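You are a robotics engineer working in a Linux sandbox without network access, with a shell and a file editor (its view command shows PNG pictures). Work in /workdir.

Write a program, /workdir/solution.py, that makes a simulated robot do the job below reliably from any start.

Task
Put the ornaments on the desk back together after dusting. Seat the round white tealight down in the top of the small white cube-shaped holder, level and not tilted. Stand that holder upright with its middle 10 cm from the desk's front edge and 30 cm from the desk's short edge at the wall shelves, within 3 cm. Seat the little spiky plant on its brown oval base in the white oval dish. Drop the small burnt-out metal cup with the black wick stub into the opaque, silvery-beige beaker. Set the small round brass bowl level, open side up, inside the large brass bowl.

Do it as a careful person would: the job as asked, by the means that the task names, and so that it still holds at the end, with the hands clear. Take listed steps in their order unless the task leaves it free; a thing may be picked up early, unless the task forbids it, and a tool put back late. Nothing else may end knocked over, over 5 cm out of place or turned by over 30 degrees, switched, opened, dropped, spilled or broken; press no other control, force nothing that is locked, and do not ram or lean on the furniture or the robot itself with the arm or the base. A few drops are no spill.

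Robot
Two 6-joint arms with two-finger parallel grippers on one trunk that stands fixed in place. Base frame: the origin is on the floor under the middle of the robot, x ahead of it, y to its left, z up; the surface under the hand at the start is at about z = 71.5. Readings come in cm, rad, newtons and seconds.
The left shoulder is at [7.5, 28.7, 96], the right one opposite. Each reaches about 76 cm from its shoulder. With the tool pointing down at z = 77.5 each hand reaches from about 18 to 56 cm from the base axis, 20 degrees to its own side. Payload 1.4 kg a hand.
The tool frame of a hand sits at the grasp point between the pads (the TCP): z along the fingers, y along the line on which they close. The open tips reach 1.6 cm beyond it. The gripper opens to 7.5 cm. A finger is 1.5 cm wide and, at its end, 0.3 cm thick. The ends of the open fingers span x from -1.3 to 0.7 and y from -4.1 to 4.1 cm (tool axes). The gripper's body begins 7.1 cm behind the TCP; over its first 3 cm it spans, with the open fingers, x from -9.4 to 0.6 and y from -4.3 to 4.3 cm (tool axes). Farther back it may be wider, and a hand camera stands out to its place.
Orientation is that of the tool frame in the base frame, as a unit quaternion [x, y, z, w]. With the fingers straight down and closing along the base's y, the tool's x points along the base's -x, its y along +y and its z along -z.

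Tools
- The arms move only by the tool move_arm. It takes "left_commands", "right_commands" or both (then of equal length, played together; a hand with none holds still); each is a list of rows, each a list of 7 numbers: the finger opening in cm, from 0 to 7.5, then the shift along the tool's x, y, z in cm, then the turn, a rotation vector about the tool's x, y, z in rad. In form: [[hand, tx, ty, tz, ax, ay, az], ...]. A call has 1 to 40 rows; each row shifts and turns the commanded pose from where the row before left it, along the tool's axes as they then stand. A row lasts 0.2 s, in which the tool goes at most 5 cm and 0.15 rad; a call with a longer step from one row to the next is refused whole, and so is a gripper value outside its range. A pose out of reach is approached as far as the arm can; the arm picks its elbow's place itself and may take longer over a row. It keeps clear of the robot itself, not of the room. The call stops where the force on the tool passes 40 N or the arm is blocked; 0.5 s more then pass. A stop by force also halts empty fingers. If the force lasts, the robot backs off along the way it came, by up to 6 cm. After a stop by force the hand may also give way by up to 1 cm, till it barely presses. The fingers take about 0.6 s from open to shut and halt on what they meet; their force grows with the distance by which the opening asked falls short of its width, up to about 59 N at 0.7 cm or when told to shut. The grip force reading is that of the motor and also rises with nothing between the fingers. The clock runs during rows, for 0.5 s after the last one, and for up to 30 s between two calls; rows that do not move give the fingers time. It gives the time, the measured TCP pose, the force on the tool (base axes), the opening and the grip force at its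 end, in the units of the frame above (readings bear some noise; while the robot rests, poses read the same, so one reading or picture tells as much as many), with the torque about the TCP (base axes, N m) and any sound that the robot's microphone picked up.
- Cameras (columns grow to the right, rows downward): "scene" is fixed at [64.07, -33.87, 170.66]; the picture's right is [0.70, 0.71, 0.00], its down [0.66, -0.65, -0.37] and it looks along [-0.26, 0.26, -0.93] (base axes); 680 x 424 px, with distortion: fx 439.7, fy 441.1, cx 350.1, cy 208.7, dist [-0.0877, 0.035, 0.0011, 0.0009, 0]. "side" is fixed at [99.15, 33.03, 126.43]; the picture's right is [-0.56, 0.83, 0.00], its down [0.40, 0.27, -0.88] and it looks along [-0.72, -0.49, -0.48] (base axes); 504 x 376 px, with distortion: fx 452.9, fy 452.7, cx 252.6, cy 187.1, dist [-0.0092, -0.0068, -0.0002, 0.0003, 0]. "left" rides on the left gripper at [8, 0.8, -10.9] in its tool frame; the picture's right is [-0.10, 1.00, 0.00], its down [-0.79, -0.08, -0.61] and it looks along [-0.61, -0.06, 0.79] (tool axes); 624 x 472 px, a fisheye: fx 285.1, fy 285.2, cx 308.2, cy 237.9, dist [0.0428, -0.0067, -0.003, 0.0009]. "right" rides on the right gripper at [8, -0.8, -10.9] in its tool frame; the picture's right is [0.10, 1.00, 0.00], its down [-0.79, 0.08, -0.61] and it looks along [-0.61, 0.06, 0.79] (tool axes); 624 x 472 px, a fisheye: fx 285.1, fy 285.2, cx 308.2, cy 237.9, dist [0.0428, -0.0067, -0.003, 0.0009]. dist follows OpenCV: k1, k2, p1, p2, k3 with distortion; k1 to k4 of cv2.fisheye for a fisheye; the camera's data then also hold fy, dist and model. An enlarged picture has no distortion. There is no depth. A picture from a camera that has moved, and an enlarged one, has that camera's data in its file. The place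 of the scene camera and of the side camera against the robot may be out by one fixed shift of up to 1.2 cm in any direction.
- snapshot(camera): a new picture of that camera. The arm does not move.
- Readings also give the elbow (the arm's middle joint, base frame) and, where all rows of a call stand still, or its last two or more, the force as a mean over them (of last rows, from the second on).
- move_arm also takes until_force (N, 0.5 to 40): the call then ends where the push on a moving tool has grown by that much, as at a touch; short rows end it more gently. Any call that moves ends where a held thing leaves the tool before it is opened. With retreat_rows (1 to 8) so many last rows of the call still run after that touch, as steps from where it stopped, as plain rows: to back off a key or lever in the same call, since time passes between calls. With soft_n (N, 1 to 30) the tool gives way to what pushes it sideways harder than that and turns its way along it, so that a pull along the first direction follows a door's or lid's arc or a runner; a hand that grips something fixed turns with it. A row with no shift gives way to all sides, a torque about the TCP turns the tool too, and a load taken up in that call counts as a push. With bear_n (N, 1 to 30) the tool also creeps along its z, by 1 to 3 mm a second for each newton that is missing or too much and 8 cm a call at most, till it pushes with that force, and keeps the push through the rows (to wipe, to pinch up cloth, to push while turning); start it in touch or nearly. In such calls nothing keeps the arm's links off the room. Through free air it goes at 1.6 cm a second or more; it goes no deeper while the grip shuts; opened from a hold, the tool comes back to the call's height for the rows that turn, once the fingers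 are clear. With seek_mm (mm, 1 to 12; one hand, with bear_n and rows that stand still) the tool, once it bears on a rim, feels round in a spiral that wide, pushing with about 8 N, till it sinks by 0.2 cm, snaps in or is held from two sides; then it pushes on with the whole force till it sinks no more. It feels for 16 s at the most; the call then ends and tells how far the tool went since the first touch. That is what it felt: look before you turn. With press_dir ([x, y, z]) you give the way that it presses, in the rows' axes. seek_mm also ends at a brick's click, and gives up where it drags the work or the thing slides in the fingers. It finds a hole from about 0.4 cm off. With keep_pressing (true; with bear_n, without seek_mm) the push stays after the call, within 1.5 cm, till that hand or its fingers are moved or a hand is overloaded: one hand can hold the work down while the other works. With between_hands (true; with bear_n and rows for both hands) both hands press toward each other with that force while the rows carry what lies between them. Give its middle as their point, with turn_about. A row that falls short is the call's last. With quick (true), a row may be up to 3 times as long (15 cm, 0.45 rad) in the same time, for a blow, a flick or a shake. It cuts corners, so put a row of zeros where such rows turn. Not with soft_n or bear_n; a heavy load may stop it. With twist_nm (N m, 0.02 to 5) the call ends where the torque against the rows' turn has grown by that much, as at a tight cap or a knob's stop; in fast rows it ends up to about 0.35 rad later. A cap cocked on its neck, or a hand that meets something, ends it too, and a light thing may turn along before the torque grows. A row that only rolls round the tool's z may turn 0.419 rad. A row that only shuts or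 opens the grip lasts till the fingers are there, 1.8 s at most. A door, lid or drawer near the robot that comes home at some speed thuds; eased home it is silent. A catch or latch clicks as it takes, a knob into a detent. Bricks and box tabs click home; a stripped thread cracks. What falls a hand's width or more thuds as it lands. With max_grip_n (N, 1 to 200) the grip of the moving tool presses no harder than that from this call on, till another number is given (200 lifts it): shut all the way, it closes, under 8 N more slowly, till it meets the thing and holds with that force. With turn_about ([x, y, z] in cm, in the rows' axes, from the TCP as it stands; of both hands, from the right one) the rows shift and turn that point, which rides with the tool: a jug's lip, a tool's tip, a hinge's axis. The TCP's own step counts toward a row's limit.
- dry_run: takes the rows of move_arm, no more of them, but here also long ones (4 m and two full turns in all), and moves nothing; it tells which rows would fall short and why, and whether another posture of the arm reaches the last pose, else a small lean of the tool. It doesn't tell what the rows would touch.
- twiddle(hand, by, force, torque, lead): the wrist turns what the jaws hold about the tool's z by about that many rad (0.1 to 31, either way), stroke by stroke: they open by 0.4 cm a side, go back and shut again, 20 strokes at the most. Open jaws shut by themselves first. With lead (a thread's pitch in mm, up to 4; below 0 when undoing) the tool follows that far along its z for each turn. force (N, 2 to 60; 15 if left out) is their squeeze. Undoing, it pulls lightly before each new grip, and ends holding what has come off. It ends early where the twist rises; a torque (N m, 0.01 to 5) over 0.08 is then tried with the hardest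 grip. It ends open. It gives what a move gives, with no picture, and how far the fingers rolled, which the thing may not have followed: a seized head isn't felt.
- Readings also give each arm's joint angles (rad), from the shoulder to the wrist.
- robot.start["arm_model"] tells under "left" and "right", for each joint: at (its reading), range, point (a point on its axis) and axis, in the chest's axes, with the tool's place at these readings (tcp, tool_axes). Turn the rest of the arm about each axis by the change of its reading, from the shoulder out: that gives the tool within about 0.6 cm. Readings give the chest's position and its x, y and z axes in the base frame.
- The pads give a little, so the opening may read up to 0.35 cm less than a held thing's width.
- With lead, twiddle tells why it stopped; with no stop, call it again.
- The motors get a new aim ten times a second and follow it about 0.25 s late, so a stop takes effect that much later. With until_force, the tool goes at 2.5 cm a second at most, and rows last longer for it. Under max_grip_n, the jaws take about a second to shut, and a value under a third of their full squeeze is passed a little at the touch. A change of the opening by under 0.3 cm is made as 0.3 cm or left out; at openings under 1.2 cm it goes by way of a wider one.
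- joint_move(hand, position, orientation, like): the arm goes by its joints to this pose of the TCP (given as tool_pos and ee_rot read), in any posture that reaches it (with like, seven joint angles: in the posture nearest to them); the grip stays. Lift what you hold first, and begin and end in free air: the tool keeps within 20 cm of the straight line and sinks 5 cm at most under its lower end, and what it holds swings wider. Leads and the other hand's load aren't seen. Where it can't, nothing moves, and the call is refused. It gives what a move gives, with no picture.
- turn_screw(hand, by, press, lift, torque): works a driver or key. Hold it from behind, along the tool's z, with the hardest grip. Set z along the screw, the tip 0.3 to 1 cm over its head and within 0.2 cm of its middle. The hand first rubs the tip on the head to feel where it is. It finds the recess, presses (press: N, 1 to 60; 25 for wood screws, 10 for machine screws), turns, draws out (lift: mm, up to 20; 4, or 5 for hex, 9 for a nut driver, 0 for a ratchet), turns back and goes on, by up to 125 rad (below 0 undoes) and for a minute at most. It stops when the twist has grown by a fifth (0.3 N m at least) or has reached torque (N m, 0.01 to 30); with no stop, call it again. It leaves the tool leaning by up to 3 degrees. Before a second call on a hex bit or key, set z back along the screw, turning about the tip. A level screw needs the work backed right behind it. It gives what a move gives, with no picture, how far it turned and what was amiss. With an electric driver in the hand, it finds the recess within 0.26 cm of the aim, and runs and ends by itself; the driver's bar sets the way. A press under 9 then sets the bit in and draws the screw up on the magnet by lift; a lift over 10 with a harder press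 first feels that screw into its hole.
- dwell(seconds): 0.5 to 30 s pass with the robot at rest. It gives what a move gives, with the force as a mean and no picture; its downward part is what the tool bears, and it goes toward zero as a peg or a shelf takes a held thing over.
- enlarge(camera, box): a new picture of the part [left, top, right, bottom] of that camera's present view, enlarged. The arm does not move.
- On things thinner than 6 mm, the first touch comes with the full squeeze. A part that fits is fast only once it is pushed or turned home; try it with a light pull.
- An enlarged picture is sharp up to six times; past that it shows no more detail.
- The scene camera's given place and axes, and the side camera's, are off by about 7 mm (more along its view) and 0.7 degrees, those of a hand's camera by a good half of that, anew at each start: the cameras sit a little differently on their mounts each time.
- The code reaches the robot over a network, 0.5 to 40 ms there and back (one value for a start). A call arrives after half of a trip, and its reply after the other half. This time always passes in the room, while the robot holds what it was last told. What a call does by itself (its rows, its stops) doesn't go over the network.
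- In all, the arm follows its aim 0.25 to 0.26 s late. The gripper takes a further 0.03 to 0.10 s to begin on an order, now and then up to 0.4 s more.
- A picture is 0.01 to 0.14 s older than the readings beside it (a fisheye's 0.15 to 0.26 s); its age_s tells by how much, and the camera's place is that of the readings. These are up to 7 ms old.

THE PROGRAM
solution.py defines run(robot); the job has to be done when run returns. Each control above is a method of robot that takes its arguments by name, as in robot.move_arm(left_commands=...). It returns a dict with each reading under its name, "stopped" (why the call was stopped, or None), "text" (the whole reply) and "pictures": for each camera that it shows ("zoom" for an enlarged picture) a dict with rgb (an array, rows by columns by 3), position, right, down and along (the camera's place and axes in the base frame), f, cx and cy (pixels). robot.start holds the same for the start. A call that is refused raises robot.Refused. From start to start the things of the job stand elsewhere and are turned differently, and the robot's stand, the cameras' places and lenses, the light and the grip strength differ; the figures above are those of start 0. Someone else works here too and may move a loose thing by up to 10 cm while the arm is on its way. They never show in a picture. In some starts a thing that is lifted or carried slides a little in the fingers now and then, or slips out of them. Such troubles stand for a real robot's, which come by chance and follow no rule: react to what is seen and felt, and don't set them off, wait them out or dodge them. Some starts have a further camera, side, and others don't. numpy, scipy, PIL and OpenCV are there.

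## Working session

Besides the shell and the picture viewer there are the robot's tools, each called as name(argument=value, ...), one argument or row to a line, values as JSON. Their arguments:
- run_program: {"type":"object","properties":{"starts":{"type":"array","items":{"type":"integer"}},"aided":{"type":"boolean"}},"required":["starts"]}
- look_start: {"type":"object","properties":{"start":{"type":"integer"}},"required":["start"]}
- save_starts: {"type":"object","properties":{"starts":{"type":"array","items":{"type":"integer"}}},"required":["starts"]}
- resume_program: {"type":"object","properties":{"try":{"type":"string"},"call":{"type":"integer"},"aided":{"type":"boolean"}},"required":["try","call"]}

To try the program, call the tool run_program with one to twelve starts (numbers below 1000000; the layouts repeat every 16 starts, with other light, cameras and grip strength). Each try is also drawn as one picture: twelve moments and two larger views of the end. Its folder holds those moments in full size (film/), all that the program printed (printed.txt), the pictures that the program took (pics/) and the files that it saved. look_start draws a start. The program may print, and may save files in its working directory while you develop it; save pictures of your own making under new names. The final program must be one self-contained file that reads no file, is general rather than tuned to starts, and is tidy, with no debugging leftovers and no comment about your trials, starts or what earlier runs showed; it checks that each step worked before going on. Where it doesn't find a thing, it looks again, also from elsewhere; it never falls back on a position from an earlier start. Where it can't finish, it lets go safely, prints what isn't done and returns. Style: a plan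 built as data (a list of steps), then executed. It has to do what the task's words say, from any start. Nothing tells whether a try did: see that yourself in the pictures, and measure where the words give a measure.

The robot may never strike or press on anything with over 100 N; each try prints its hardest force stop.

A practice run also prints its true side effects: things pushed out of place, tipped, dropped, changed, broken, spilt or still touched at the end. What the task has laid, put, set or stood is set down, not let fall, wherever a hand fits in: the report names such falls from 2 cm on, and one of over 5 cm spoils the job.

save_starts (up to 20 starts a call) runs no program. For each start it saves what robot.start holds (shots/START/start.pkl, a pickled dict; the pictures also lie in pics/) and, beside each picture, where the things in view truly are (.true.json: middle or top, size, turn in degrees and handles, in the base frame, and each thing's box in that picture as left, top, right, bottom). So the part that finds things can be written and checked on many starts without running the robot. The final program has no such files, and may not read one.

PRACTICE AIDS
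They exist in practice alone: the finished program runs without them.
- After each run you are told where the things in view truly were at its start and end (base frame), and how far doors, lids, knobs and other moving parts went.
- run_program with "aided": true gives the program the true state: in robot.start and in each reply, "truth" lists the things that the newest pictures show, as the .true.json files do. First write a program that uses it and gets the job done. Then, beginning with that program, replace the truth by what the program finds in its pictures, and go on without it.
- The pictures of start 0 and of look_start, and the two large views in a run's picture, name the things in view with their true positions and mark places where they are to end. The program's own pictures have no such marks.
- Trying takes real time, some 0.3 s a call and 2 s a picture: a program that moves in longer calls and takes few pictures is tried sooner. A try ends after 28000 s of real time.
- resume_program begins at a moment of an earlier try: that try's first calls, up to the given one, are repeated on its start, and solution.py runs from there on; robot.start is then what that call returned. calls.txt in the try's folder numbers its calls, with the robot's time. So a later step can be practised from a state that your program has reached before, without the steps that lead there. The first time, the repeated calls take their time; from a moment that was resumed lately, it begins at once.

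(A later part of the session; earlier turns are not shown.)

```bash
cd /workdir && cat dev/p6_job.py
```

```text
# ---------------------------------------------------------------- the plan

def grips(on_thing, on_pad, tilts, yaw=0.0, lean=0.0):
    """Tool poses in a thing's frame that bring a point between the pads onto a point of the thing."""
    return [pose(on_thing, turn(yaw * DEG * UP) @ leaning(tilt * DEG, lean * DEG)) @ pose(-np.array(on_pad))
            for tilt in tilts]


@dataclass
class Step:
    """Take a thing and put it into a container, or on a spot of the desk."""
    text: str
    thing: str
    target: str
    grips: list
    width: float                                  # of the thing between the pads
    opening: float                                # of the fingers while they close in
    squeeze: float                                # in N
    aim: float                                    # how near the thing is brought to its seat
    limits: tuple                                 # done within this level distance, height and tilt
    spot: tuple = None                            # on the desk, from its corner
    narrow: bool = False                          # the fingers stay above the container's rim
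    leeway: float = 0                             # the seat lies this far off the middle, for the outer finger


PLAN = [
    Step("seat the tealight in its holder", "tealight", "holder",
         grips((0, 0, 0.65), (0.1, 0, 1.6), (0, 8, 16, 24, 32, 40)),
         width=3.75, opening=5.8, squeeze=14, aim=0.13, limits=(0.8, 0.75, 9 * DEG), narrow=True),
    Step("stand the holder 10 cm from the front edge and 30 cm from the short edge", "holder", "desk",
         grips((0, 0, 4.8), (-0.6, 0, 0), (0, 10, 20, 30)),
         width=5.15, opening=7.2, squeeze=22, aim=0.3, limits=(2.2, 0.8, 6 * DEG), spot=(10, -30, 0)),
    Step("seat the plant in the oval dish", "plant", "dish",
         [grip for across in (0, -0.4, 0.4)
          for grip in grips((-0.1, 0, 4.2), (-0.1, across, 0.4), (-15, -8, 0), yaw=180)
          + grips((-0.1, 0, 4.2), (-0.4, across, 0.4), (30, 38))],
         width=5.7, opening=7.5, squeeze=28, aim=0.3, limits=(3.5, 1.2, 15 * DEG)),
    Step("drop the burnt-out cup into the beaker", "burnt-out cup", "beaker",
         grips((0, 0, 0.65), (0.1, 0, 1.6), (0, 8, 16, 24, 32, 40)),
         width=3.75, opening=5.8, squeeze=7, aim=0.4, limits=(3.7, 5.0, np.pi), narrow=True),
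    Step("set the small bowl in the large bowl", "small bowl", "large bowl",
         grips((0, -7.05, 4.2), (-0.1, 0, 1.3), (8, 16, 24), lean=20)
         + grips((0, 7.05, 4.2), (-0.1, 0, 1.3), (8, 16, 24), lean=-20),
         width=0.4, opening=3.0, squeeze=50, aim=0.25, limits=(1.7, 1.0, 12 * DEG), leeway=0.2),
]
STRIDE = 3.0                                      # the hand goes down no farther between two looks
LEAST_ROOM = -0.3                                 # the hand's model is a little larger than the hand
TRIES = 5                                         # for a step, and one more for each step that is done
MOST_TRIES = 30
BOTH_REACH = np.array([36.0, 0.0, DESK_Z])        # a place that either hand reaches with ease


def anchor(step, places):
    """The middle of the place where a step's thing is to stand."""
    if step.target == "desk":
        return places["desk"] @ pose(step.spot)
    return seated_in(step.target, places[step.target])


def seats(step):
    """Poses about the anchor in which the thing may be let go."""
    if step.target == "desk":
        shifts = 1.4 * np.array([(0, 0, 0), (1, 0, 0), (-1, 0, 0), (0, 1, 0), (0, -1, 0)])
        return np.vstack([shifted(turns(np.arange(0, 360, 15) * DEG), shift) for shift in shifts])
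    if SHAPES[step.target].symmetry == np.pi:
        return turns(np.array([0, 180, -8, 8, 172, 188]) * DEG)
    return turns(np.arange(0, 360, 7.5) * DEG)


def letting_go(step, places, seat, held):
    """The tool poses at which the thing is let go over these seats."""
    middle = anchor(step, places)
    tools = middle @ seat @ inverse(held)
    if not step.narrow:
        return shifted(tools, step.leeway * unit((middle[:3, 3] - tools[..., :3, 3]) * [1, 1, 0]))
    rim = places[step.target][2, 3] + SHAPES[step.target].height
    tips = carry(tools, hand_points(step.width))[..., 2].min(-1)
    return shifted(tools, np.maximum(rim + 0.1 - tips, 0)[..., None] * UP)


def misplacement(step, places):
    """How far a thing is from its seat: level distance, height and tilt."""
    off = inverse(anchor(step, places)) @ places[step.thing]
    return length(off[:2, 3]), abs(off[2, 3]), tilt_of(off)


def aside(step, places, near):
    """The move of a step's thing to a free spot of the desk, near a point."""
    spots = np.array(list(product(np.arange(8.0, 27), np.arange(-85.0, -7), [0])))
    points = carry(places["desk"], spots)
    gaps = np.full(len(spots), 4.0 + SHAPES[step.thing].radius)
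    for name, placed in [*places.items(), *((other.thing, anchor(other, places)) for other in PLAN if other.spot)]:
        if name != "desk" and name != step.thing and not (name in places and stands_in(name, step.thing, places)):
            gaps = np.minimum(gaps, SHAPES[name].beyond([np.max(SHAPES[name].wall, 0)], carry(inverse(placed), points)))
    spot = spots[np.argmax(10 * gaps - length(points - near))]
    return replace(step, target="desk", spot=spot, aim=0.6, limits=(4.0, 0.8, 6 * DEG), narrow=False, leeway=0)


def on_end(name, placed):
    """By how much a lopsided thing has swung or tipped onto its end; 0 if it would settle on its foot."""
    swing = swing_of(placed)
    return swing if SHAPES[name].tuft and abs(swing) > 22 * DEG else 0.0


def footing(arm, name):
    """The frame, in the tool's, in which the load will stand once it is upright."""
    held, swing = arm.load[name], swing_of(arm.tool @ arm.load[name])
    return held @ SHAPES[name].righted(swing) if SHAPES[name].tuft and abs(swing) > 10 * DEG else held


def holds(arm, step):
    return abs(arm.gap - step.width) < 0.8 and arm.gap > 0.12


# ---------------------------------------------------------------- doing it

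class Job:
    def __init__(self, robot):
        self.arms = [Arm(robot, side) for side in SIDES]
        self.map = Map(robot, self.arms[0].view())
        self.tried = Counter()                    # how often each step was tried and each thing not found
        self.attempts = defaultdict(list)         # the tool poses that were tried for a thing, by arm
        self.dropped = set()                      # things that fell and have not been set down since
        self.step, self.taken_from = PLAN[0], None

    @property
    def places(self):
        return self.map.places

    def park(self, but=None):
        for arm in self.arms:
            if arm is not but:
                arm.park(self.places)

    def done(self, step):
        if step.thing not in (self.places if step.target == "desk" else self.map.contents):
            return False
        if step.thing not in self.places or (step.thing in self.dropped and not step.narrow):
            return False
        return all(np.less_equal(misplacement(step, self.places), step.limits))

    def next_step(self):
        """The first step that is not done and may still be tried, by a fresh look at the whole desk."""
        self.park()
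        self.map.survey()
        waiting = [step for step in PLAN if not self.done(step)]
        return next((step for step in waiting if self.tried[step.text] < TRIES + len(PLAN) - len(waiting)), None)

    # ---- choosing

    def rate(self, arm, step, tools, points, places, close_to):
        """A score for each tool pose by its room, its reach and its camera's sight; very low where it is unfit."""
        headroom, least = (4.5, 4 * LEAST_ROOM) if arm.load else (9, LEAST_ROOM)      # a load has to go somewhere
        reach = np.minimum(arm.margin(tools), arm.margin(shifted(tools, headroom * UP)))
        scores, able = np.full(len(tools), -100.0), reach > 0.03
        if able.any():
            factors = {**dict.fromkeys(close_to, 4), "desk": 6}
            room = np.min([clearance(carry(shifted(tools[able], way_out(tools[able]) * lift), points), places, factors)
                           for lift in (0, 2, 4.5)], 0)
            sight = clearance(carry(tools[able], SIGHT_POINTS), without(places, factors), {"desk": 100})
            fair = 3 * np.tanh(room / 2) + 3 * np.tanh(reach[able] / 0.17) + np.tanh(sight / 1.5) - 1
            scores[able] = np.where(room > least, fair, -50)
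        for tried in self.attempts[step.thing, arm.side]:
            scores -= np.exp(-(((tools - tried) / [0.7, 0.7, 0.7, 5]) ** 2).sum((1, 2)))
        return scores

    def rate_seats(self, arm, step, held, places):
        """A score for each seat, for a thing held like this."""
        others = without(places, self.map.with_riders(step.thing))
        options = seats(step)
        tools = shifted(letting_go(step, self.places, options, held), 0.6 * UP * step.narrow)
        scores = self.rate(arm, step, tools, hand_points(step.width + 1.0), others, [step.target])
        if step.target == "desk":
            body = carry(arm.load.get(step.thing, held), SHAPES[step.thing].points)
            scores[clearance(carry(shifted(tools, 1.5 * UP), body), others) < 0.3] = -50
        elif SHAPES[step.target].power > 2:
            along, across = (tools[:, :3, 1] @ self.places[step.target][:3, :2]).T
            scores += 1.5 * abs(along * across)   # a square leaves most play along its diagonals
        return scores - 1.2 * length(options[:, :2, 3]) - 1e-4 * np.arange(len(scores))

    def choose_grip(self, step, places):
        """The arm and the tool pose on the thing that suit both taking and placing best; None if none do."""
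        best, found = -5.0, None
        others, close_to = without(places, self.map.riders(step.thing)), [step.thing, container_of(step.thing, places)]
        level = SHAPES[step.thing].swung(-on_end(step.thing, places[step.thing]))
        for arm, grip in product(self.arms, step.grips):
            options = level @ likenesses(step.thing) @ grip
            taking = self.rate(arm, step, places[step.thing] @ options, hand_points(step.opening), others, close_to)
            if taking.max() < -5:
                continue
            both = taking.max(), self.rate_seats(arm, step, inverse(grip), places).max()
            score = min(both) + 0.3 * sum(both) - 2.5 * np.arcsin(abs(grip[2, 0]))
            if score > best:
                best, found = score, (arm, options[taking.argmax()])
        note("grip", found and found[0].side, found and found[1], best)  # DEV
        return found

    def making_room(self, step):
        """The move that makes a step possible: of a thing that is in the way, or else of its own thing."""
        for other in PLAN:
            if other.thing in self.places and other.thing not in (step.thing, step.target, *self.map.contents):
                if self.choose_grip(step, without(self.places, self.map.with_riders(other.thing))):
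                    return aside(other, self.places, self.places[other.thing][:3, 3])
        return aside(step, self.places, BOTH_REACH)

    # ---- moving by sight

    def hover(self, arm, tool, least):
        """The lowest pose above a tool pose at which hand and load are well clear; an empty hand stays high."""
        tools = shifted(np.tile(tool, (16, 1, 1)), np.outer(least + np.arange(16.0), UP))
        clear = clearance(carry(tools, arm.points()), without(self.places, arm.load)) > (2.3 if arm.load else 4.0)
        if not arm.load:
            clear &= (tools[:, 2, 3] > ABOVE_ALL) | (arm.margin(shifted(tools, UP)) < 0.03)
        return tools[clear.argmax() if clear.any() else 0]

    def look(self, arm, step, focus, enlarged=False):
        if arm.load and not holds(arm, step):
            raise Trouble(f"the {step.thing} has left the hand")
        _, moved = self.map.look(arm, focus, enlarged)
        if arm.load and step.target != "desk" and on_end(step.thing, self.places[step.thing]):
            raise Trouble(f"the {step.thing} hangs on end and has to be stood up on the desk")
        return moved

    def watch(self, *arguments):
        for name in self.look(*arguments):
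            raise Missed(f"the {name} was moved")

    def close_in(self, arm, step, focus, goal, level, height, stride=STRIDE):
        """Move to goal(), which follows what is seen, until the hand is seen to be there or felt to rest."""
        enlarged = min(level, height) < 0.25 and focus != "desk" and SHAPES[focus].radius < 4
        most_force, touches = 13, 0
        for _ in range(6):
            if arm.move(goal(), 0.7 * level, 0.7 * height, stride, most_force):
                most_force = min(most_force + 6, 25)      # the joints' friction counts in it
            touches += arm.ease()
            self.watch(arm, step, focus, enlarged)
            note("close_in", most_force, arm.error(goal())[0], arm.error(goal())[1] / DEG)  # DEV
            if arm.is_at(goal(), level, height):
                return
            if touches == 2:
                height = 1.0 if arm.load and not step.narrow else 0.3
                break
        if not arm.is_at(goal(), 2 * level, 2 * height, 6 * DEG):
            if touches and not arm.load:
                raise Trouble(f"the hand meets something on its way to the {focus}")
            raise Missed(f"the hand stays {length(arm.error(goal())[0]):.1f} cm from its aim")

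    def come_over(self, arm, step, focus, goal):
        """Travel to above goal() and go down, stride by stride, until it is near."""
        arm.travel(self.hover(arm, goal(), 1.5), self.places)
        for _ in range(8):
            self.watch(arm, step, focus)
            if arm.margin(goal()) < -0.02:
                raise Missed(f"the {arm.side} hand's aim is out of reach")
            above = -arm.error(goal())[0][2]
            if above < STRIDE + 0.5:
                return
            arm.follow([shifted(goal(), (above - STRIDE) * UP)], 1.0, until_force=20)

    def look_down(self, point):
        """A hand's view of a point from above, with an enlargement; None if no hand gets there."""
        cost, tool, arm = min(((*arm.vantage(point, self.places), arm) for arm in self.arms), key=lambda way: way[0])
        if tool is None:
            return None
        self.park(but=arm)
        arm.grip(WIDE_OPEN)
        arm.travel(tool, self.places)
        view, _ = self.map.look(arm)
        arm.enlarge(view, point)
        keep("down", view, self.places, arm)  # DEV
        return view

    def search(self, name):
        """Look for a thing from above: where it was last seen, in the containers and all over the desk."""
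        self.tried[name] += 1
        last = self.map.last_seen[name][:3, 3] if name in self.map.last_seen else BOTH_REACH
        points = [np.r_[last[:2], DESK_Z], *carry(self.places["desk"], list(product((8, 26), range(-8, -90, -20), [0])))]
        points += [seated_in(other, placed)[:3, 3] for other, placed in self.places.items() if fits_in(name, other)]
        for point in sorted(points, key=lambda point: length((point - last)[:2])):
            view = self.look_down(point)
            if view and self.map.find_near(view, name, point, least=FOUND + 0.07):
                self.tried[name] = 0
                return
        raise Trouble(f"the {name} is not found")

    # ---- taking and placing

    def reach_for(self, step):
        """Bring the open fingers around the thing; tells of which arm."""
        choice = self.choose_grip(step, self.places)
        if choice is None:
            raise Trouble(f"no hand has room and reach for the {step.thing}")
        arm, grip = choice
        self.attempts[step.thing, arm.side].append(self.places[step.thing] @ grip)
        self.park(but=arm)
        arm.grip(WIDE_OPEN)

        def grasp(back=0.0):
            tool = self.places[step.thing] @ grip
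            return shifted(tool, back * way_out(tool))

        self.come_over(arm, step, step.thing, lambda: grasp(4.0))
        arm.opening = step.opening
        self.close_in(arm, step, step.thing, lambda: grasp(4.0), 0.6, 1.0, 2 * STRIDE)
        self.close_in(arm, step, step.thing, grasp, 0.3, 0.2 if SHAPES[step.thing].height < 2 else 0.3)
        return arm

    def take(self, step):
        """Pick the thing up; tells with which arm."""
        self.map.contents.pop(step.thing, None)
        arm = persistently(self.reach_for, step)
        arm.grip(0, max_grip_n=step.squeeze)
        for _ in range(4):
            if arm.gap > step.width + 0.4:        # a fingertip that drags on the desk halts a gentle grip
                arm.follow([shifted(arm.tool, 0.2 * UP)], 1.0)
        if not holds(arm, step):
            raise Trouble(f"the fingers close to {arm.gap:.1f} cm, which is not the {step.thing}")
        self.look(arm, step, step.thing, SHAPES[step.thing].height < 2)
        self.taken_from = self.places[step.thing][:3, 3]
        arm.load = {name: inverse(arm.tool) @ self.places[name] for name in self.map.with_riders(step.thing)}
        arm.follow([shifted(arm.tool, 3 * UP)], 0.6)
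        self.look(arm, step, None)
        return arm

    def lower(self, arm, step):
        """Carry the thing over its seat and bring it down."""
        scores = self.rate_seats(arm, step, footing(arm, step.thing), self.places)
        if scores.max() < -5:
            raise Trouble(f"there is no room or reach to place the {step.thing}")
        seat = seats(step)[scores.argmax()]

        def goal(lift=0.0):
            return shifted(letting_go(step, self.places, seat, footing(arm, step.thing)), lift * UP)

        self.attempts[step.thing, arm.side].append(goal())
        self.come_over(arm, step, step.target, lambda: goal(1.6))
        self.close_in(arm, step, step.target, lambda: goal(1.6), step.aim, 0.5)
        if step.narrow:
            self.close_in(arm, step, step.target, goal, 1.5 * step.aim, 0.15, 0.5)
            return
        self.touch_down(arm, step, goal)
        for _ in range(2):
            if on_end(step.thing, self.places[step.thing]):
                self.stand_up(arm, step)

    def touch_down(self, arm, step, goal):
        """Lower the thing until it is felt or seen to rest."""
        for most_force in (10, 14, 18):
            arm.follow([goal(-0.5)], 0.4, until_force=most_force)
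            rests = arm.ease()
            self.look(arm, step, step.target)
            note("set_down", goal()[:3, 3] - arm.tool[:3, 3])  # DEV
            if rests or arm.error(goal())[0][2] > -0.35:
                break
        if arm.error(goal())[0][2] < -2.0:
            raise Trouble(f"the {step.thing} does not come down")

    def stand_up(self, arm, step):
        """With loosened fingers, draw a thing that rests on its end back onto its foot."""
        held = arm.load[step.thing]
        hinge = carry(inverse(held), UP)
        draw = carry(arm.tool @ footing(arm, step.thing), hinge) - carry(arm.tool, UP)
        arm.load[step.thing] = pose(UP) @ pose(rotation=footing(arm, step.thing)[:3, :3]) @ pose(-hinge)
        arm.grip(0, max_grip_n=4)
        arm.follow([shifted(arm.tool, draw - 0.4 * UP)], 0.4, until_force=18)
        self.look(arm, step, None)

    def place(self, arm, step):
        persistently(self.lower, arm, step)
        fall = anchor(step, self.places)[2, 3] - self.places[step.thing][2, 3]
        self.map.put(step.thing, shifted(self.places[step.thing], fall * UP))
        self.dropped.discard(step.thing)
        self.let_go(arm, step)

    def let_go(self, arm, step):
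        """Open the fingers and take the hand up and away."""
        opening, arm.load = max(arm.opening, min(WIDE_OPEN, step.width + 1.2)), {}
        for _ in range(5):
            arm.grip(opening)
            if arm.gap > opening - 0.25:
                break
            arm.grip(max(arm.gap - 0.35, 0))      # fingers that spread within a container would lift it
            arm.follow([shifted(arm.tool, 0.6 * way_out(arm.tool))], 1.0)
        out = shifted(arm.tool, 3.5 * way_out(arm.tool))
        arm.follow([out, self.hover(arm, out, 2)], 1.5)

    def inspect(self, step):
        """Look from above at how the thing, and what it holds, has come to rest."""
        point = anchor(step, self.places)[:3, 3]
        view = self.look_down(point)
        for name in self.map.with_riders(step.thing):
            if not (view and self.map.find_near(view, name, point, reach=3, least=CONFIRMED)):
                self.map.contents.pop(name, None)
                raise Trouble(f"the {name} is not seen at its place")
        note("inspect", misplacement(step, self.places))  # DEV
        if not self.done(step):
            raise Trouble(f"the {step.thing} does not sit right")

    def move_thing(self, step):
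        self.step = step
        self.place(self.take(step), step)
        self.inspect(step)

    def do(self, step):
        self.tried[step.text] += 1
        for name in SEARCH_ORDER:
            needed = name in (step.target, step.thing)
            if name not in self.places or (needed and is_home(name, self.places) and name not in self.map.contents):
                if self.tried[name] < (3 if needed else 1):
                    self.search(name)
                elif needed:
                    raise Trouble(f"the {name} is still missing")
        if not self.done(step):
            if self.choose_grip(step, self.places) is None:
                self.move_thing(self.making_room(step))
            self.move_thing(step)

    # ---- when a step has failed

    def put_down(self, arm, step):
        """Set what the hand holds back on the desk, by sight or else by touch."""
        try:
            persistently(self.lower, arm, aside(step, self.places, self.taken_from))
        except Trouble:
            if holds(arm, step):
                foot = (arm.tool @ arm.load[step.thing])[2, 3]
                arm.follow([shifted(arm.tool, (DESK_Z - 0.5 - foot) * UP)], 0.5, until_force=8)

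    def recover(self):
        """Free the hands, and note where what they held may be now."""
        step = self.step
        for arm in self.arms:
            arm.ease()
            if arm.load:
                arm.send(np.zeros((3, 6)))
                if holds(arm, step):
                    self.put_down(arm, step)
                if not holds(arm, step):
                    self.dropped.add(step.thing)
                for name, held in arm.load.items():
                    self.places[name] = self.map.last_seen[name] = upright(arm.tool @ held)
                    self.map.contents.pop(name, None)
            if not arm.parked:
                self.let_go(arm, step)


def persistently(action, *arguments):
    """Do an action, beginning it again where it misses."""
    for _ in range(3):
        try:
            return action(*arguments)
        except Missed:
            note("MOVED", __import__("sys").exc_info()[1])  # DEV
            continue
    return action(*arguments)


def run(robot):
    job = Job(robot)
    for _ in range(MOST_TRIES):
        try:
            step = job.next_step()
            if step is None:
                break
            job.do(step)
        except (Trouble, robot.Refused) as trouble:
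            print(f"Setback: {str(trouble)[:90]}")
            note("TROUBLE", trouble)  # DEV
            job.recover()
    left = [step.text for step in PLAN if not job.done(step)]
    print("Not done: " + "; ".join(left) if left else "All done.")
```

```bash
cd /workdir && cat dev/p5_map.py && cat dev/harness.py && ls runs 2>/dev/null | tail -15; ls
```

```text
# ---------------------------------------------------------------- the map

FOUND = 0.5                                       # support that a thing needs to count as found
CONFIRMED = 0.4                                   # support that it needs where it has just been put
DOUBTFUL = 0.3                                    # support under which it is looked for nearby
GONE = 0.18                                       # support under which it is surely not there
SWINGS = np.array([0, 14, 28, 40, 52, 64]) * DEG  # at which a lopsided thing may hang between the pads
PLAY_IN_GRIP = np.array([0.0, 0.04, 0.25, 2 * DEG, 4 * DEG, 1.5 * DEG])

# Searches for a hand's pose: how much higher each begins and how wide its rounds are, in units of the doubt.
SEARCHES = ((0, ()), (0, (1, 0.3)), (-1.2, (1, 0.3)), (1.2, (1, 0.3)), (0, (2, 0.6, 0.2)), (0, (3, 1, 0.3)))


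class Map:
    """Where the desk and the things are, kept up to date from the cameras."""

    def __init__(self, robot, first_view):
        self.robot, self.first_view = robot, first_view
        self.camera = "scene"                     # the fixed camera in use
        self.fixed_pose = None                    # its pose, once it is fitted to the things
        self.places = {}
        self.contents = {}                        # things seen from close by in their containers, in those frames
        self.last_seen = {}
        self.missed = Counter()                   # how often a hand's camera did not see a thing at its place
        self.rough = set()                        # things that only a hand's camera has seen at their places

    def riders(self, name):
        return [content for content in self.contents if CONTAINERS[content] == name]

    def with_riders(self, name):
        return [name, *self.riders(name)]

    def put(self, name, placed):
        """Note a thing's place, turned as little as its looks allow; what it holds goes with it."""
        options = placed @ likenesses(name)
        placed = options[(options[:, :3, 0] @ self.last_seen.get(name, placed)[:3, 0]).argmax()]
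        self.places[name] = self.last_seen[name] = placed
        for rider in self.riders(name):
            self.places[rider] = self.last_seen[rider] = placed @ self.contents[rider]

    def remembered(self, name):
        return [upright(self.last_seen[name])] if name in self.last_seen else []

    def whole_view(self, camera):
        whole = Picture(self.robot.snapshot(camera=camera)["pictures"][camera])
        return View([whole], whole.stated_pose if self.fixed_pose is None else self.fixed_pose)

    def locate_desk(self):
        """The desk's corner as a fixed camera shows it, or else as the left hand saw it at first."""
        for camera in ("scene", "side"):
            desk = find_desk(self.whole_view(camera)) if camera in self.robot.start["pictures"] else None
            if desk is not None:
                self.camera = camera
                return desk
        desk = find_desk(self.first_view)
        if desk is None:
            raise Trouble("the desk's corner is not seen")
        onto_front_edge = np.array([1.5, 0, 0, 0, 0, 3 * DEG])
        return self.whole_view(self.camera).refined("desk", {"desk": desk}, onto_front_edge, 1)[0]

    def fixed_view(self):
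        """The fixed camera's whole picture, with enlargements of the work area."""
        view = self.whole_view(self.camera)
        whole, desk = view.pictures[0], self.places["desk"]
        area = view.pixels(whole, carry(desk, list(product(np.arange(-3, 42, 3), np.arange(-92, 4, 3), [0, 8]))))
        area, size = area[whole.shows(area)], np.array(whole.free.shape[::-1])
        low, span, tile = area.min(0), np.ptp(area, axis=0), size * 0.35
        counts = np.ceil(span / (tile - 12)).astype(int)
        for index in product(*map(range, counts)):
            corner = np.clip(low + (np.array(index) + 0.5) * span / counts - tile / 2, 0, size - tile)
            if ((area > corner + 8) & (area < corner + tile - 8)).all(1).sum() > 5:
                box = np.r_[corner, corner + tile].astype(int).tolist()
                view.add(Picture(self.robot.enlarge(camera=self.camera, box=box)["pictures"]["zoom"]))
        return view

    def survey(self):
        """Find every thing anew with the fixed camera. Small things in containers do not show to it."""
        if "desk" not in self.places:
            self.places["desk"] = self.locate_desk()
        view = self.fixed_view()
        self.find_all(view)
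        if self.fixed_pose is None:
            self.fit_camera(view)
            self.find_all(view)
        keep("survey", view, self.places)  # DEV

    def fit_camera(self, view):
        """Take the fixed camera's height and tilt from the known sizes of the things."""
        spreads = {name: freedom_of(name, 1.5) for name in self.places}
        middle = carry(self.places["desk"], [15, -40, 0])
        view.fit(self.places, spreads, spread_of(0, 1.5, 0.7 * DEG), middle, reaches=(7, 5, 5, 4, 3, 3))
        self.fixed_pose, self.last_seen = view.camera, dict(self.places)

    def find_all(self, view):
        overhead, desk = Overhead(view, 8), desk_colour(view, self.places)
        self.places, self.rough = {"desk": self.places["desk"]}, set()
        for name in SEARCH_ORDER:
            others = without(self.places, [name])
            allowed = [None, CONTAINERS.get(name)] if SHAPES[name].radius > 3 and name not in self.places else [None]
            guesses = [guess for guess in overhead.guesses(name, desk) + self.remembered(name)
                       if container_of(name, {**others, name: guess}) in allowed]
            placed, score = find_thing(view, name, others, guesses)
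            note("survey", name, score, placed)  # DEV
            if score > (FOUND + 0.2 if name in self.places else FOUND):
                self.contents.pop(name, None)
                self.put(name, placed)

    def find_near(self, view, name, middle, reach=13, least=FOUND):
        """Look for a thing around a point in a hand's view."""
        if view.camera[2, 3] < DESK_Z + SHAPES[name].height + 4:
            return False
        x, y = middle[:2]
        reach += SHAPES[name].radius
        others = without(self.places, self.with_riders(name))
        overhead = Overhead(view, 8, (x - 2 * reach, x + 2 * reach, y - 2 * reach, y + 2 * reach))
        guesses = overhead.guesses(name, desk_colour(view, others)) + self.remembered(name)
        guesses += [placed for other, placed in others.items() if fits_in(name, other)]
        guesses = [guess for guess in guesses if length(guess[:2, 3] - middle[:2]) < reach
                   and (view.slant(guess[:3, 3]) < 38 * DEG or not container_of(name, {**others, name: guess}))]
        placed, score = find_thing(view, name, others, guesses)
        note("find_near", name, score, placed)  # DEV
        if score > least:
            self.put(name, placed)
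            self.rough.add(name)
            self.contents.pop(name, None)
            if is_home(name, self.places):
                self.contents[name] = inverse(self.places[CONTAINERS[name]]) @ self.places[name]
        return score > least

    def carry_along(self, arm, view):
        for name, held in arm.load.items():
            self.places[name] = self.last_seen[name] = view.camera @ inverse(arm.mount) @ held

    def watch_load(self, arm, view):
        """Measure how far the carried thing has slid down or swung between the pads."""
        self.carry_along(arm, view)
        name, *riders = arm.load
        into = inverse(pinch(view.camera @ inverse(arm.mount)))
        places = {other: into @ placed for other, placed in self.places.items()}
        whole, hinge, results = View(view.pictures[:1], into @ view.camera), np.zeros(3), []
        shape, desk = SHAPES[name], desk_colour(view, self.places)
        slips = list(product(np.arange(0, max(places[name][2, 3] + shape.height, 0) + 0.8, 0.5), [0]))
        slips += product((0, 0.7), SWINGS - swing_of(places[name]) if shape.tuft else ())
        for slide, swing in slips:
            start = {other: shifted(placed, -slide * UP * (other in arm.load)) for other, placed in places.items()}
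            start[name] = start[name] @ shape.swung(swing)
            placed, backed, shown = whole.refined(name, start, PLAY_IN_GRIP, 0.4, hinge)
            backed = backed * (shown > 0.1) - 0.04 * (slide > 0) - 0.015 * slide - 0.1 * (swing != 0)
            results.append((backed + tuft_shown(whole, name, placed, desk), backed, placed))
        score, backed, places[name] = max(results, key=lambda result: result[0])
        if backed > DOUBTFUL or score > max(results[0][0] + DOUBTFUL, FOUND):
            if len(view.pictures) > 1:
                View(view.pictures, whole.camera).fit(places, {name: PLAY_IN_GRIP / 2}, hinge=hinge)
            arm.load[name] = arm.mount @ inverse(whole.camera) @ places[name]
            arm.load.update({rider: arm.load[name] @ self.contents[rider] for rider in riders})
            self.carry_along(arm, view)
        note("load", name, [result[0] for result in results], arm.load[name])  # DEV

    def slack(self, names):
        return {name: freedom_of(name, 0.8 if name in self.rough else 0.15) for name in names}

    def supports(self, view, names, places):
        """The support of each thing that is well in view, and the mean over all."""
        seen = {name: view.support(name, places) for name in names}
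        weights = [shown for _, shown in seen.values()]
        mean = np.dot([backed for backed, _ in seen.values()], weights) / max(sum(weights), 0.5)
        return {name: backed for name, (backed, shown) in seen.items() if shown > 0.3}, mean

    def locate_hand(self, arm, view):
        """Find the camera's pose from the things in view; tells the support of each."""
        names = list(without(self.places, [*arm.load, *self.contents]))
        pivot, doubt, results = arm.tool[:3, 3], arm.doubt(), []
        for rise, widths in SEARCHES:
            trial = View(view.pictures[:1], shifted(view.camera, rise * doubt[2] * UP))
            for width in widths:
                self.carry_along(arm, trial)
                lines = [line for name in names for line in trial.lines(name, self.places)]
                spread = doubt * width * [1, 1, 0.3 if rise else 1, 1, 1, 1]
                change = trial.search(lines, self.places, spread, pivot, max(width, 0.3))
                trial.camera = nudged(trial.camera, -change, pivot)
            self.carry_along(arm, trial)
            places = dict(self.places)
            trial.fit(places, self.slack(names), doubt, pivot, view.camera)
            supports, mean = self.supports(trial, names, places)
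            surprise = length(nudge_between(view.camera, trial.camera, pivot) / doubt)
            results.append((mean - 0.012 * surprise, trial.camera, supports))
            if len(results) >= 4 and max(result[0] for result in results) > 0.55:
                break
        mean, view.camera, supports = max(results, key=lambda result: result[0])
        note("locate", [round(result[0], 2) for result in results], {name[:5]: round(value, 2) for name, value in supports.items()})  # DEV
        if mean < 0.35:
            raise Trouble(f"the {arm.side} hand's view does not match the map")
        self.carry_along(arm, view)
        return supports

    def check(self, view, name, backed, needed):
        """Look for a thing nearby if it does not show at its place; tells whether it was moved."""
        was = self.places[name]
        if backed > DOUBTFUL or name == "desk" or (view.slant(was[:3, 3]) > 65 * DEG and not needed):
            return False
        if self.find_near(view, name, was[:3, 3]):
            return difference(was, self.places[name])[0] > 1.5
        if backed < GONE and (needed or self.missed[name] < 2):
            self.missed[name] += 1
            raise Trouble(f"the {name} is not where it was")
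        return False

    def look(self, arm, focus=None, enlarged=False):
        """Correct the hand's pose, its load's and that of the thing in focus. Gives the view and what was moved."""
        view = arm.view()
        supports = self.locate_hand(arm, view)
        arm.correct(view.camera @ inverse(arm.mount))
        if focus in supports.keys() - {"desk"}:
            placed, supports[focus], _ = view.refined(focus, self.places, freedom_of(focus, 0.4))
            if supports[focus] > DOUBTFUL:
                self.put(focus, placed)
        moved = [name for name, backed in supports.items() if self.check(view, name, backed, name == focus)]
        if enlarged:
            arm.enlarge(view, carry(self.places[focus], UP * SHAPES[focus].height))
            places = dict(self.places)
            view.fit(places, self.slack([*supports, focus]), spread_of(0.2, 0.2, 0.5 * DEG, 0.5 * DEG), arm.tool[:3, 3])
            self.put(focus, places[focus])
            arm.correct(view.camera @ inverse(arm.mount))
        if arm.load:
            self.watch_load(arm, view)
        keep("look", view, self.places, arm)  # DEV
        return view, moved


# ---- DEV harness
import pickle, time, traceback
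np.set_printoptions(precision=2, suppress=True, linewidth=200)
_LOG = open("log.txt", "w"); _KEPT = []; _STATE = {"n": 0, "t": 0, "truth": None, "pic": 0}
def _fmt(v):
    if isinstance(v, np.ndarray) and v.shape == (4, 4): return f"{v[:3,3]} yaw {yaw_of(v)/DEG:.0f} tilt {tilt_of(v)/DEG:.1f}"
    if isinstance(v, (float, np.floating)): return f"{v:.2f}"
    if isinstance(v, (list, tuple)): return "[" + " ".join(map(_fmt, v)) + "]"
    if isinstance(v, dict): return "{" + " ".join(f"{k}:{_fmt(x)}" for k, x in v.items()) + "}"
    return str(v)
def note(*a): print(f"#{_STATE['n']} {_STATE['t']:.0f}s", *map(_fmt, a), file=_LOG, flush=True)
def keep(tag, view, places, arm=None):
    _KEPT.append(dict(tag=tag, n=_STATE["n"], camera=view.camera.copy(), places={k: v.copy() for k, v in places.items()}, truth=_STATE["truth"],
        pics=[p.data for p in view.pictures], arm=arm and dict(side=arm.side, gap=arm.gap, tool=arm.tool, reading=arm.reading, mount=arm.mount, load=dict(arm.load))))
    if arm: note("drift", arm.offset, turn_vector(arm.twist) / DEG, "tool", arm.tool[:3, 3])
_init = Picture.__init__
def _init2(self, data):
    _init(self, data); self.data = {k: v for k, v in data.items() if k != "rgb"}
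Picture.__init__ = _init2
class _Spy:
    def __init__(s, robot): s._r = robot; s.start = robot.start; s.Refused = robot.Refused
    def __getattr__(s, name):
        def call(**k):
            r = getattr(s._r, name)(**k); _STATE["n"] += 1; _STATE["t"] = r.get("t", _STATE["t"])
            for p in r.get("pictures", {}).values(): p["call"] = _STATE["n"]; _STATE["pic"] += 1; p["index"] = _STATE["pic"]
            if name == "snapshot" and r.get("truth"): _STATE["truth"] = r["truth"]
            if name == "move_arm":
                h = "left" if "left_commands" in k else "right"; rows = np.array(k[h + "_commands"])
                print(f"   m{_STATE['n']} {h[0]} n={len(rows)} g={rows[0,0]:.1f} d={rows[:,1:4].sum(0)} pos={r[h+'_tool_pos']} F={r[h+'_force']} gap={r[h+'_finger_gap']} gf={r[h+'_finger_force']}",
                      r["stopped"] or "", "REACH " + str([v for x, v in r.items() if "out of reach" in x]) + str(r[h + "_joint angles"]) if "out of reach" in r["text"] else "", [x for x in r if "sound" in x and r[x]] and str([r[x] for x in r if "sound" in x]) or "", file=_LOG, flush=True)
            return r
        return call
SLIPS = []
_send = Arm.send; _RNG = np.random.default_rng()
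def _send2(self, rows, **options):
    name = next(iter(self.load), None)
    if name in SLIPS and len(rows) > 7 and not options and self.opening == 0 and _RNG.random() < (0.25 if len(rows) < 11 else 1):
        SLIPS.remove(name); k = int(_RNG.integers(3, min(len(rows), 38) - 3)); gap = min(self.gap + 0.7, 7.5)
        commands = [[0.0 if i < k else float(gap), *map(float, row)] for i, row in enumerate(rows[:k + 3])]
        self.read(self.robot.move_arm(**{self.side + "_commands": commands})); _send(self, np.zeros((4, 6)))
        note("INJECT", name, k, len(rows), self.tool[:3, 3]); return "the held thing left the tool"
    return _send(self, rows, **options)
Arm.send = _send2
_run = run
def run(robot):
    t0 = time.time()
    try: _run(_Spy(robot))
    except Exception: note(traceback.format_exc()); print(traceback.format_exc()[-400:])
    finally:
        pickle.dump(_KEPT, open("kept.pkl", "wb")); note("real", time.time() - t0, "cpu", time.process_time())
041_start91
042_start91
043_start82
044_start113
044_start121
044_start122
044_start123
044_start124
044_start125
044_start126
044_start127
044_start128
044_start129
044_start130
044_start131
build.py
dev
lg.sh
mont.py
pics
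runs
shots
sm.py
solution.py
start0
tools_truth.py
```

```bash
cd /workdir && grep -n "close_in\|^   m\|MOVED\|TROUBLE" runs/044_start123/log.txt | sed -n 18,110p | cut -c1-175
```

```text
58:   m34 l n=4 g=0.0 d=[ 0.28 -0.1   0.92] pos=[39.39, -2.05, 81.48] F=[-0.4, -1.3, 0.6] gap=3.67 gf=12.6   
59:   m35 l n=4 g=0.0 d=[ 0.15 -0.48  0.38] pos=[39.06, -1.4, 80.55] F=[0.7, -1.8, 0.6] gap=3.67 gf=12.3   
60:   m36 l n=4 g=0.0 d=[-0.02  0.27 -0.54] pos=[39.06, -1.37, 80.78] F=[-3.7, 2.5, 0.4] gap=3.67 gf=11.8   
61:   m37 l n=4 g=0.0 d=[-0.04  0.3  -0.31] pos=[39.43, -1.78, 81.49] F=[-3.9, 3.8, -0.3] gap=3.67 gf=12.4   
62:   m38 l n=4 g=0.0 d=[-0.06 -0.28  0.4 ] pos=[39.35, -1.72, 81.23] F=[0.8, -0.4, 1.1] gap=3.67 gf=13.2   
66:#40 75s close_in 13 [-0.03  0.17 -0.17] 1.49
67:   m41 l n=4 g=0.0 d=[ 0.08 -0.15  0.16] pos=[39.2, -1.52, 80.91] F=[0.3, -1.0, 0.2] gap=3.67 gf=12.6   
68:   m42 l n=4 g=0.0 d=[ 0.07  0.11 -0.15] pos=[39.23, -1.49, 80.91] F=[-1.8, 0.1, 0.5] gap=3.67 gf=12.5   
69:   m43 l n=4 g=0.0 d=[ 0.03  0.12 -0.15] pos=[39.32, -1.41, 80.97] F=[-2.8, 2.6, -0.6] gap=3.67 gf=12.6   
70:   m44 l n=4 g=0.0 d=[-0.09  0.13 -0.09] pos=[39.47, -1.61, 81.26] F=[-2.2, 3.3, 0.2] gap=3.67 gf=12.5   
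71:   m45 l n=4 g=0.0 d=[-0.08 -0.14  0.2 ] pos=[39.45, -1.66, 81.25] F=[0.7, -0.2, 0.9] gap=3.67 gf=12.1   
72:   m46 l n=4 g=0.0 d=[-0.03 -0.17  0.18] pos=[39.22, -1.39, 80.82] F=[1.3, -2.2, 0.0] gap=3.67 gf=12.6   
76:#48 84s close_in 13 [ 0.12 -0.2   0.27] 1.31
77:   m49 l n=4 g=0.0 d=[-0.04  0.23 -0.26] pos=[39.25, -1.46, 80.95] F=[-2.7, 2.6, -1.2] gap=3.67 gf=13.0   
78:   m50 l n=4 g=0.0 d=[-0.02  0.15 -0.13] pos=[39.47, -1.75, 81.38] F=[-1.6, 2.7, 0.5] gap=3.67 gf=13.0   
79:   m51 l n=4 g=0.0 d=[-0.   -0.24  0.29] pos=[39.39, -1.69, 81.15] F=[1.6, -0.8, 0.8] gap=3.67 gf=12.4   
80:   m52 l n=4 g=0.0 d=[ 0.02 -0.13  0.06] pos=[39.27, -1.56, 81.0] F=[0.5, -1.7, -0.1] gap=3.67 gf=12.7   
84:#54 90s close_in 13 [-0.12 -0.12  0.07] 2.64
85:   m55 l n=4 g=0.0 d=[-0.05  0.05 -0.07] pos=[39.03, -1.53, 81.06] F=[-4.2, 3.7, -0.1] gap=3.67 gf=12.6   
86:   m56 l n=4 g=0.0 d=[ 0.12  0.22 -0.02] pos=[39.33, -1.82, 81.19] F=[-3.7, 3.3, 0.0] gap=3.67 gf=13.2   
87:   m57 l n=4 g=0.0 d=[ 0.07 -0.21  0.11] pos=[39.42, -1.73, 81.16] F=[0.3, -1.5, 1.9] gap=3.67 gf=12.5   
88:   m58 l n=4 g=0.0 d=[-0.06 -0.19  0.09] pos=[39.14, -1.42, 80.72] F=[1.7, -2.2, 0.1] gap=3.67 gf=12.6   
89:   m59 l n=4 g=0.0 d=[-0.06  0.25 -0.35] pos=[39.2, -1.5, 80.93] F=[-3.4, 3.3, -0.5] gap=3.67 gf=13.0   
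90:   m60 l n=4 g=0.0 d=[-0.04  0.15 -0.14] pos=[39.33, -1.73, 81.25] F=[-3.3, 2.7, -0.2] gap=3.67 gf=12.6   
94:#62 100s close_in 13 [-0.05  0.14 -0.22] 0.46
95:   m63 l n=4 g=0.0 d=[ 0.06 -0.14  0.21] pos=[39.36, -1.73, 81.22] F=[1.0, -1.7, 0.7] gap=3.67 gf=12.4   
96:   m64 l n=4 g=0.0 d=[ 0.03 -0.16  0.18] pos=[39.22, -1.47, 80.85] F=[1.4, -1.4, -0.8] gap=3.67 gf=12.2   
97:   m65 l n=4 g=0.0 d=[-0.04  0.14 -0.18] pos=[39.17, -1.43, 80.86] F=[-2.5, 1.4, -0.3] gap=3.67 gf=12.5   
98:   m66 l n=4 g=0.0 d=[-0.02  0.21 -0.17] pos=[39.38, -1.75, 81.32] F=[-1.8, 2.2, 0.0] gap=3.67 gf=12.8   
99:   m67 l n=4 g=0.0 d=[ 0.03 -0.19  0.28] pos=[39.45, -1.77, 81.28] F=[0.2, -0.4, 1.1] gap=3.67 gf=12.6   
100:   m68 l n=4 g=0.0 d=[-0.01 -0.26  0.25] pos=[39.09, -1.35, 80.61] F=[0.6, -2.0, 0.4] gap=3.67 gf=12.5   
104:#70 109s close_in 13 [ 0.35 -0.15  0.43] 3.90
105:   m71 l n=5 g=0.0 d=[-0.01  0.31 -0.43] pos=[39.29, -1.52, 80.79] F=[1.7, -2.7, 0.5] gap=3.67 gf=12.3   
109:#73 112s close_in 13 [-0.2  -0.25  0.31] 3.17
110:#73 112s MOVED the hand stays 0.4 cm from its aim
111:   m74 l n=7 g=0.0 d=[ 0.    0.01 -3.  ] pos=[39.04, -1.22, 83.03] F=[0.6, 0.2, -2.4] gap=3.67 gf=12.3   
112:   m75 l n=38 g=0.0 d=[-0.06  0.36 -0.58] pos=[39.1, -1.83, 83.98] F=[-6.3, 5.4, -1.6] gap=1.95 gf=0.1 stopped in row 25 (left hand): the held thing left the tool; the com
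113:#75 121s TROUBLE the left arm stopped on its way (stopped in row 25 (left hand): the held thing left the tool; the commanded pose is now the measured one)
114:   m76 l n=3 g=0.0 d=[0. 0. 0.] pos=[39.15, -1.83, 84.09] F=[-5.2, 3.3, -1.0] gap=0.0 gf=19.0   
115:   m77 l n=1 g=5.0 d=[0. 0. 0.] pos=[39.15, -1.87, 84.1] F=[2.8, -2.7, 0.9] gap=4.94 gf=0.1   
116:   m78 l n=9 g=5.0 d=[-0.23  0.   -5.5 ] pos=[39.17, -1.71, 89.07] F=[-2.5, 2.5, -2.2] gap=4.94 gf=0.1   
117:   m79 l n=24 g=5.0 d=[ -2.81  54.3  -10.58] pos=[17.8, 52.0, 98.7] F=[1.1, -1.7, -1.1] gap=4.94 gf=0.1   
127:   m85 l n=1 g=7.5 d=[0. 0. 0.] pos=[17.79, 52.01, 98.7] F=[-1.4, -2.7, -0.3] gap=7.5 gf=0.0   
128:   m86 l n=24 g=7.5 d=[ 32.77 -45.29   9.32] pos=[42.6, 2.06, 88.94] F=[-5.1, 3.5, -0.4] gap=7.5 gf=0.0   
133:   m89 l n=1 g=7.5 d=[0. 0. 0.] pos=[42.61, 2.05, 88.95] F=[-5.4, 4.1, -2.1] gap=7.5 gf=0.0   
134:   m90 l n=8 g=7.5 d=[-0.63 -0.02  0.96] pos=[42.92, 2.38, 88.34] F=[-2.1, 0.1, 0.3] gap=7.5 gf=0.1   
139:   m93 l n=1 g=7.5 d=[0. 0. 0.] pos=[42.92, 2.4, 88.33] F=[-0.9, 0.5, 0.9] gap=7.5 gf=0.1   
140:   m94 l n=10 g=7.5 d=[ 5.32 -0.37 -0.44] pos=[40.73, -1.93, 88.36] F=[-4.5, 3.6, -0.3] gap=7.5 gf=0.0   
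145:   m97 l n=1 g=7.5 d=[0. 0. 0.] pos=[40.73, -1.94, 88.36] F=[-4.3, 3.3, -0.8] gap=7.5 gf=0.1   
146:   m98 l n=10 g=7.5 d=[-7.74 -1.28 -4.82] pos=[46.14, 4.51, 92.07] F=[-0.5, -0.3, -0.8] gap=7.5 gf=0.1   
151:   m101 l n=1 g=7.5 d=[0. 0. 0.] pos=[46.14, 4.51, 92.06] F=[-1.1, 0.0, 0.3] gap=7.5 gf=0.1   
152:   m102 l n=11 g=7.5 d=[-10.31   4.45   2.86] pos=[46.09, 15.14, 86.89] F=[5.2, -2.4, 0.0] gap=7.5 gf=0.1   
157:   m105 l n=21 g=7.5 d=[-19.25  42.32 -11.5 ] pos=[17.95, 52.3, 99.09] F=[-1.5, -3.9, -2.6] gap=7.5 gf=0.0   
158:   m106 r n=1 g=7.5 d=[0. 0. 0.] pos=[17.97, -52.05, 99.03] F=[-0.7, 0.9, -0.7] gap=7.5 gf=0.1   
159:   m107 r n=22 g=7.5 d=[27.62 40.44 11.06] pos=[49.49, -13.24, 91.4] F=[-5.3, -1.6, -0.8] gap=7.5 gf=0.1   
164:   m110 r n=1 g=7.5 d=[0. 0. 0.] pos=[49.5, -13.24, 91.4] F=[-5.0, -2.0, -1.5] gap=7.5 gf=0.1   
165:   m111 r n=12 g=7.5 d=[-12.12  -8.51   0.92] pos=[41.92, -25.31, 87.45] F=[3.4, -0.7, -1.3] gap=7.5 gf=0.0   
170:   m114 r n=18 g=7.5 d=[-15.   -31.98 -12.8 ] pos=[17.9, -52.08, 99.23] F=[-0.4, 2.2, -1.5] gap=7.5 gf=0.2   
171:   m115 l n=1 g=7.5 d=[0. 0. 0.] pos=[17.97, 52.36, 99.12] F=[-1.0, -3.4, -2.2] gap=7.5 gf=0.2   
172:   m116 l n=21 g=7.5 d=[ 24.65 -40.5    7.39] pos=[51.94, 18.12, 94.57] F=[-6.4, 0.6, -1.3] gap=7.5 gf=0.1   
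177:   m119 l n=1 g=7.5 d=[0. 0. 0.] pos=[51.95, 18.11, 94.57] F=[-6.4, 1.5, -1.8] gap=7.5 gf=0.0   
178:   m120 l n=10 g=7.5 d=[-2.36 -3.78  6.46] pos=[55.8, 19.37, 88.17] F=[-4.2, -1.0, 0.9] gap=7.5 gf=0.1   
183:   m123 l n=22 g=7.5 d=[-24.21  41.22 -15.27] pos=[18.11, 51.8, 98.6] F=[-0.2, -0.7, -2.0] gap=7.5 gf=0.1   
184:   m124 r n=1 g=7.5 d=[0. 0. 0.] pos=[17.91, -52.11, 99.25] F=[-0.7, 1.2, -0.4] gap=7.5 gf=0.0   
185:   m125 r n=17 g=7.5 d=[10.59 30.32 12.6 ] pos=[41.49, -29.62, 88.18] F=[-3.4, 1.0, 0.0] gap=7.5 gf=0.0   
190:   m128 r n=17 g=7.5 d=[-11.03 -29.8  -12.44] pos=[18.18, -51.75, 98.3] F=[-0.2, 1.8, -2.0] gap=7.5 gf=0.0   
191:   m129 l n=1 g=7.5 d=[0. 0. 0.] pos=[18.11, 51.83, 98.64] F=[0.2, -0.6, -0.2] gap=7.5 gf=0.0   
192:   m130 l n=16 g=7.5 d=[ -0.56 -27.05  10.14] pos=[40.77, 37.84, 88.56] F=[-4.7, -1.0, -0.1] gap=7.5 gf=0.0   
197:   m133 l n=16 g=7.5 d=[  0.56  26.85 -10.31] pos=[18.33, 51.6, 98.52] F=[0.6, -1.0, -2.1] gap=7.5 gf=0.1   
198:   m134 r n=1 g=7.5 d=[0. 0. 0.] pos=[18.2, -51.78, 98.34] F=[-0.3, 2.2, -1.3] gap=7.5 gf=0.0   
199:   m135 r n=19 g=7.5 d=[15.04 36.94  9.34] pos=[52.65, -30.23, 89.84] F=[-5.5, 0.3, -1.6] gap=7.5 gf=0.1   
204:   m138 r n=1 g=7.5 d=[0. 0. 0.] pos=[52.66, -30.23, 89.84] F=[-6.3, -0.1, -1.3] gap=7.5 gf=0.1   
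205:   m139 r n=9 g=7.5 d=[-4.85 -2.06  1.1 ] pos=[49.57, -34.16, 87.8] F=[6.2, -1.3, 0.3] gap=7.5 gf=0.0   
210:   m142 r n=18 g=7.5 d=[-14.1  -32.76 -10.3 ] pos=[17.85, -52.42, 98.86] F=[-0.8, 0.8, -1.7] gap=7.5 gf=0.1   
211:   m143 l n=1 g=7.5 d=[0. 0. 0.] pos=[18.34, 51.63, 98.58] F=[0.4, -0.6, -1.7] gap=7.5 gf=0.0   
212:   m144 l n=18 g=7.5 d=[ 12.02 -33.86   4.99] pos=[51.44, 35.12, 94.9] F=[-7.0, -1.3, -2.3] gap=7.5 gf=0.1   
217:   m147 l n=18 g=7.5 d=[-14.48  33.15  -5.23] pos=[18.14, 51.98, 98.78] F=[2.2, 2.8, 0.8] gap=7.5 gf=0.0   
218:   m148 r n=1 g=7.5 d=[0. 0. 0.] pos=[17.83, -52.47, 98.9] F=[-0.4, 1.9, -1.1] gap=7.5 gf=0.1   
219:   m149 r n=15 g=7.5 d=[-7.08 22.68 10.99] pos=[41.08, -49.14, 88.04] F=[-6.1, 3.0, -0.3] gap=7.5 gf=0.1   
224:   m152 r n=1 g=7.5 d=[0. 0. 0.] pos=[41.09, -49.14, 88.04] F=[-5.3, 3.3, -0.9] gap=7.5 gf=0.0   
225:   m153 r n=39 g=7.5 d=[-2.18 -3.65 -5.63] pos=[51.34, -41.55, 93.54] F=[-6.0, 0.0, -1.6] gap=7.5 gf=0.1   
230:#155 266s TROUBLE the tealight is not found
231:   m156 r n=1 g=7.5 d=[0. 0. 0.] pos=[51.35, -41.55, 93.54] F=[-5.5, -0.3, -0.7] gap=7.5 gf=0.1   
232:   m157 r n=9 g=7.5 d=[ 0.82 -0.13 -5.44] pos=[51.42, -41.58, 98.49] F=[-7.6, 0.0, -2.8] gap=7.5 gf=0.2  REACH ['row 6 (row 6: joint 4 at its end (1 is at the shoulder); s
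233:   m159 r n=31 g=7.5 d=[25.09  1.7   1.24] pos=[18.13, -51.87, 98.55] F=[1.6, -2.0, 1.1] gap=7.5 gf=0.1   
243:   m165 l n=1 g=7.5 d=[0. 0. 0.] pos=[18.05, 51.91, 98.76] F=[2.0, 1.1, 0.9] gap=7.5 gf=0.1   
244:   m166 l n=23 g=7.5 d=[ 32.24 -44.4    9.36] pos=[41.97, 3.22, 88.63] F=[-4.4, 3.9, -0.7] gap=7.5 gf=0.1   
249:   m169 l n=1 g=7.5 d=[0. 0. 0.] pos=[41.98, 3.21, 88.63] F=[-4.6, 4.9, -0.5] gap=7.5 gf=0.1   
250:   m170 l n=8 g=7.5 d=[ 0.12 -1.05  0.59] pos=[42.88, 2.67, 87.99] F=[-5.8, 4.0, -0.8] gap=7.5 gf=0.1   
255:   m173 l n=1 g=7.5 d=[0. 0. 0.] pos=[42.89, 2.66, 87.99] F=[-4.8, 3.4, -0.6] gap=7.5 gf=0.0   
256:   m174 l n=10 g=7.5 d=[ 5.62 -0.41 -0.76] pos=[40.59, -2.41, 88.76] F=[-5.2, 3.7, -0.9] gap=7.5 gf=0.1   
261:   m177 l n=1 g=7.5 d=[0. 0. 0.] pos=[40.59, -2.42, 88.76] F=[-4.4, 3.1, -1.1] gap=7.5 gf=0.0   
262:   m178 l n=10 g=7.5 d=[-8.18 -1.19 -4.56] pos=[46.06, 4.34, 91.34] F=[-4.0, 1.8, -1.3] gap=7.5 gf=0.0   
```

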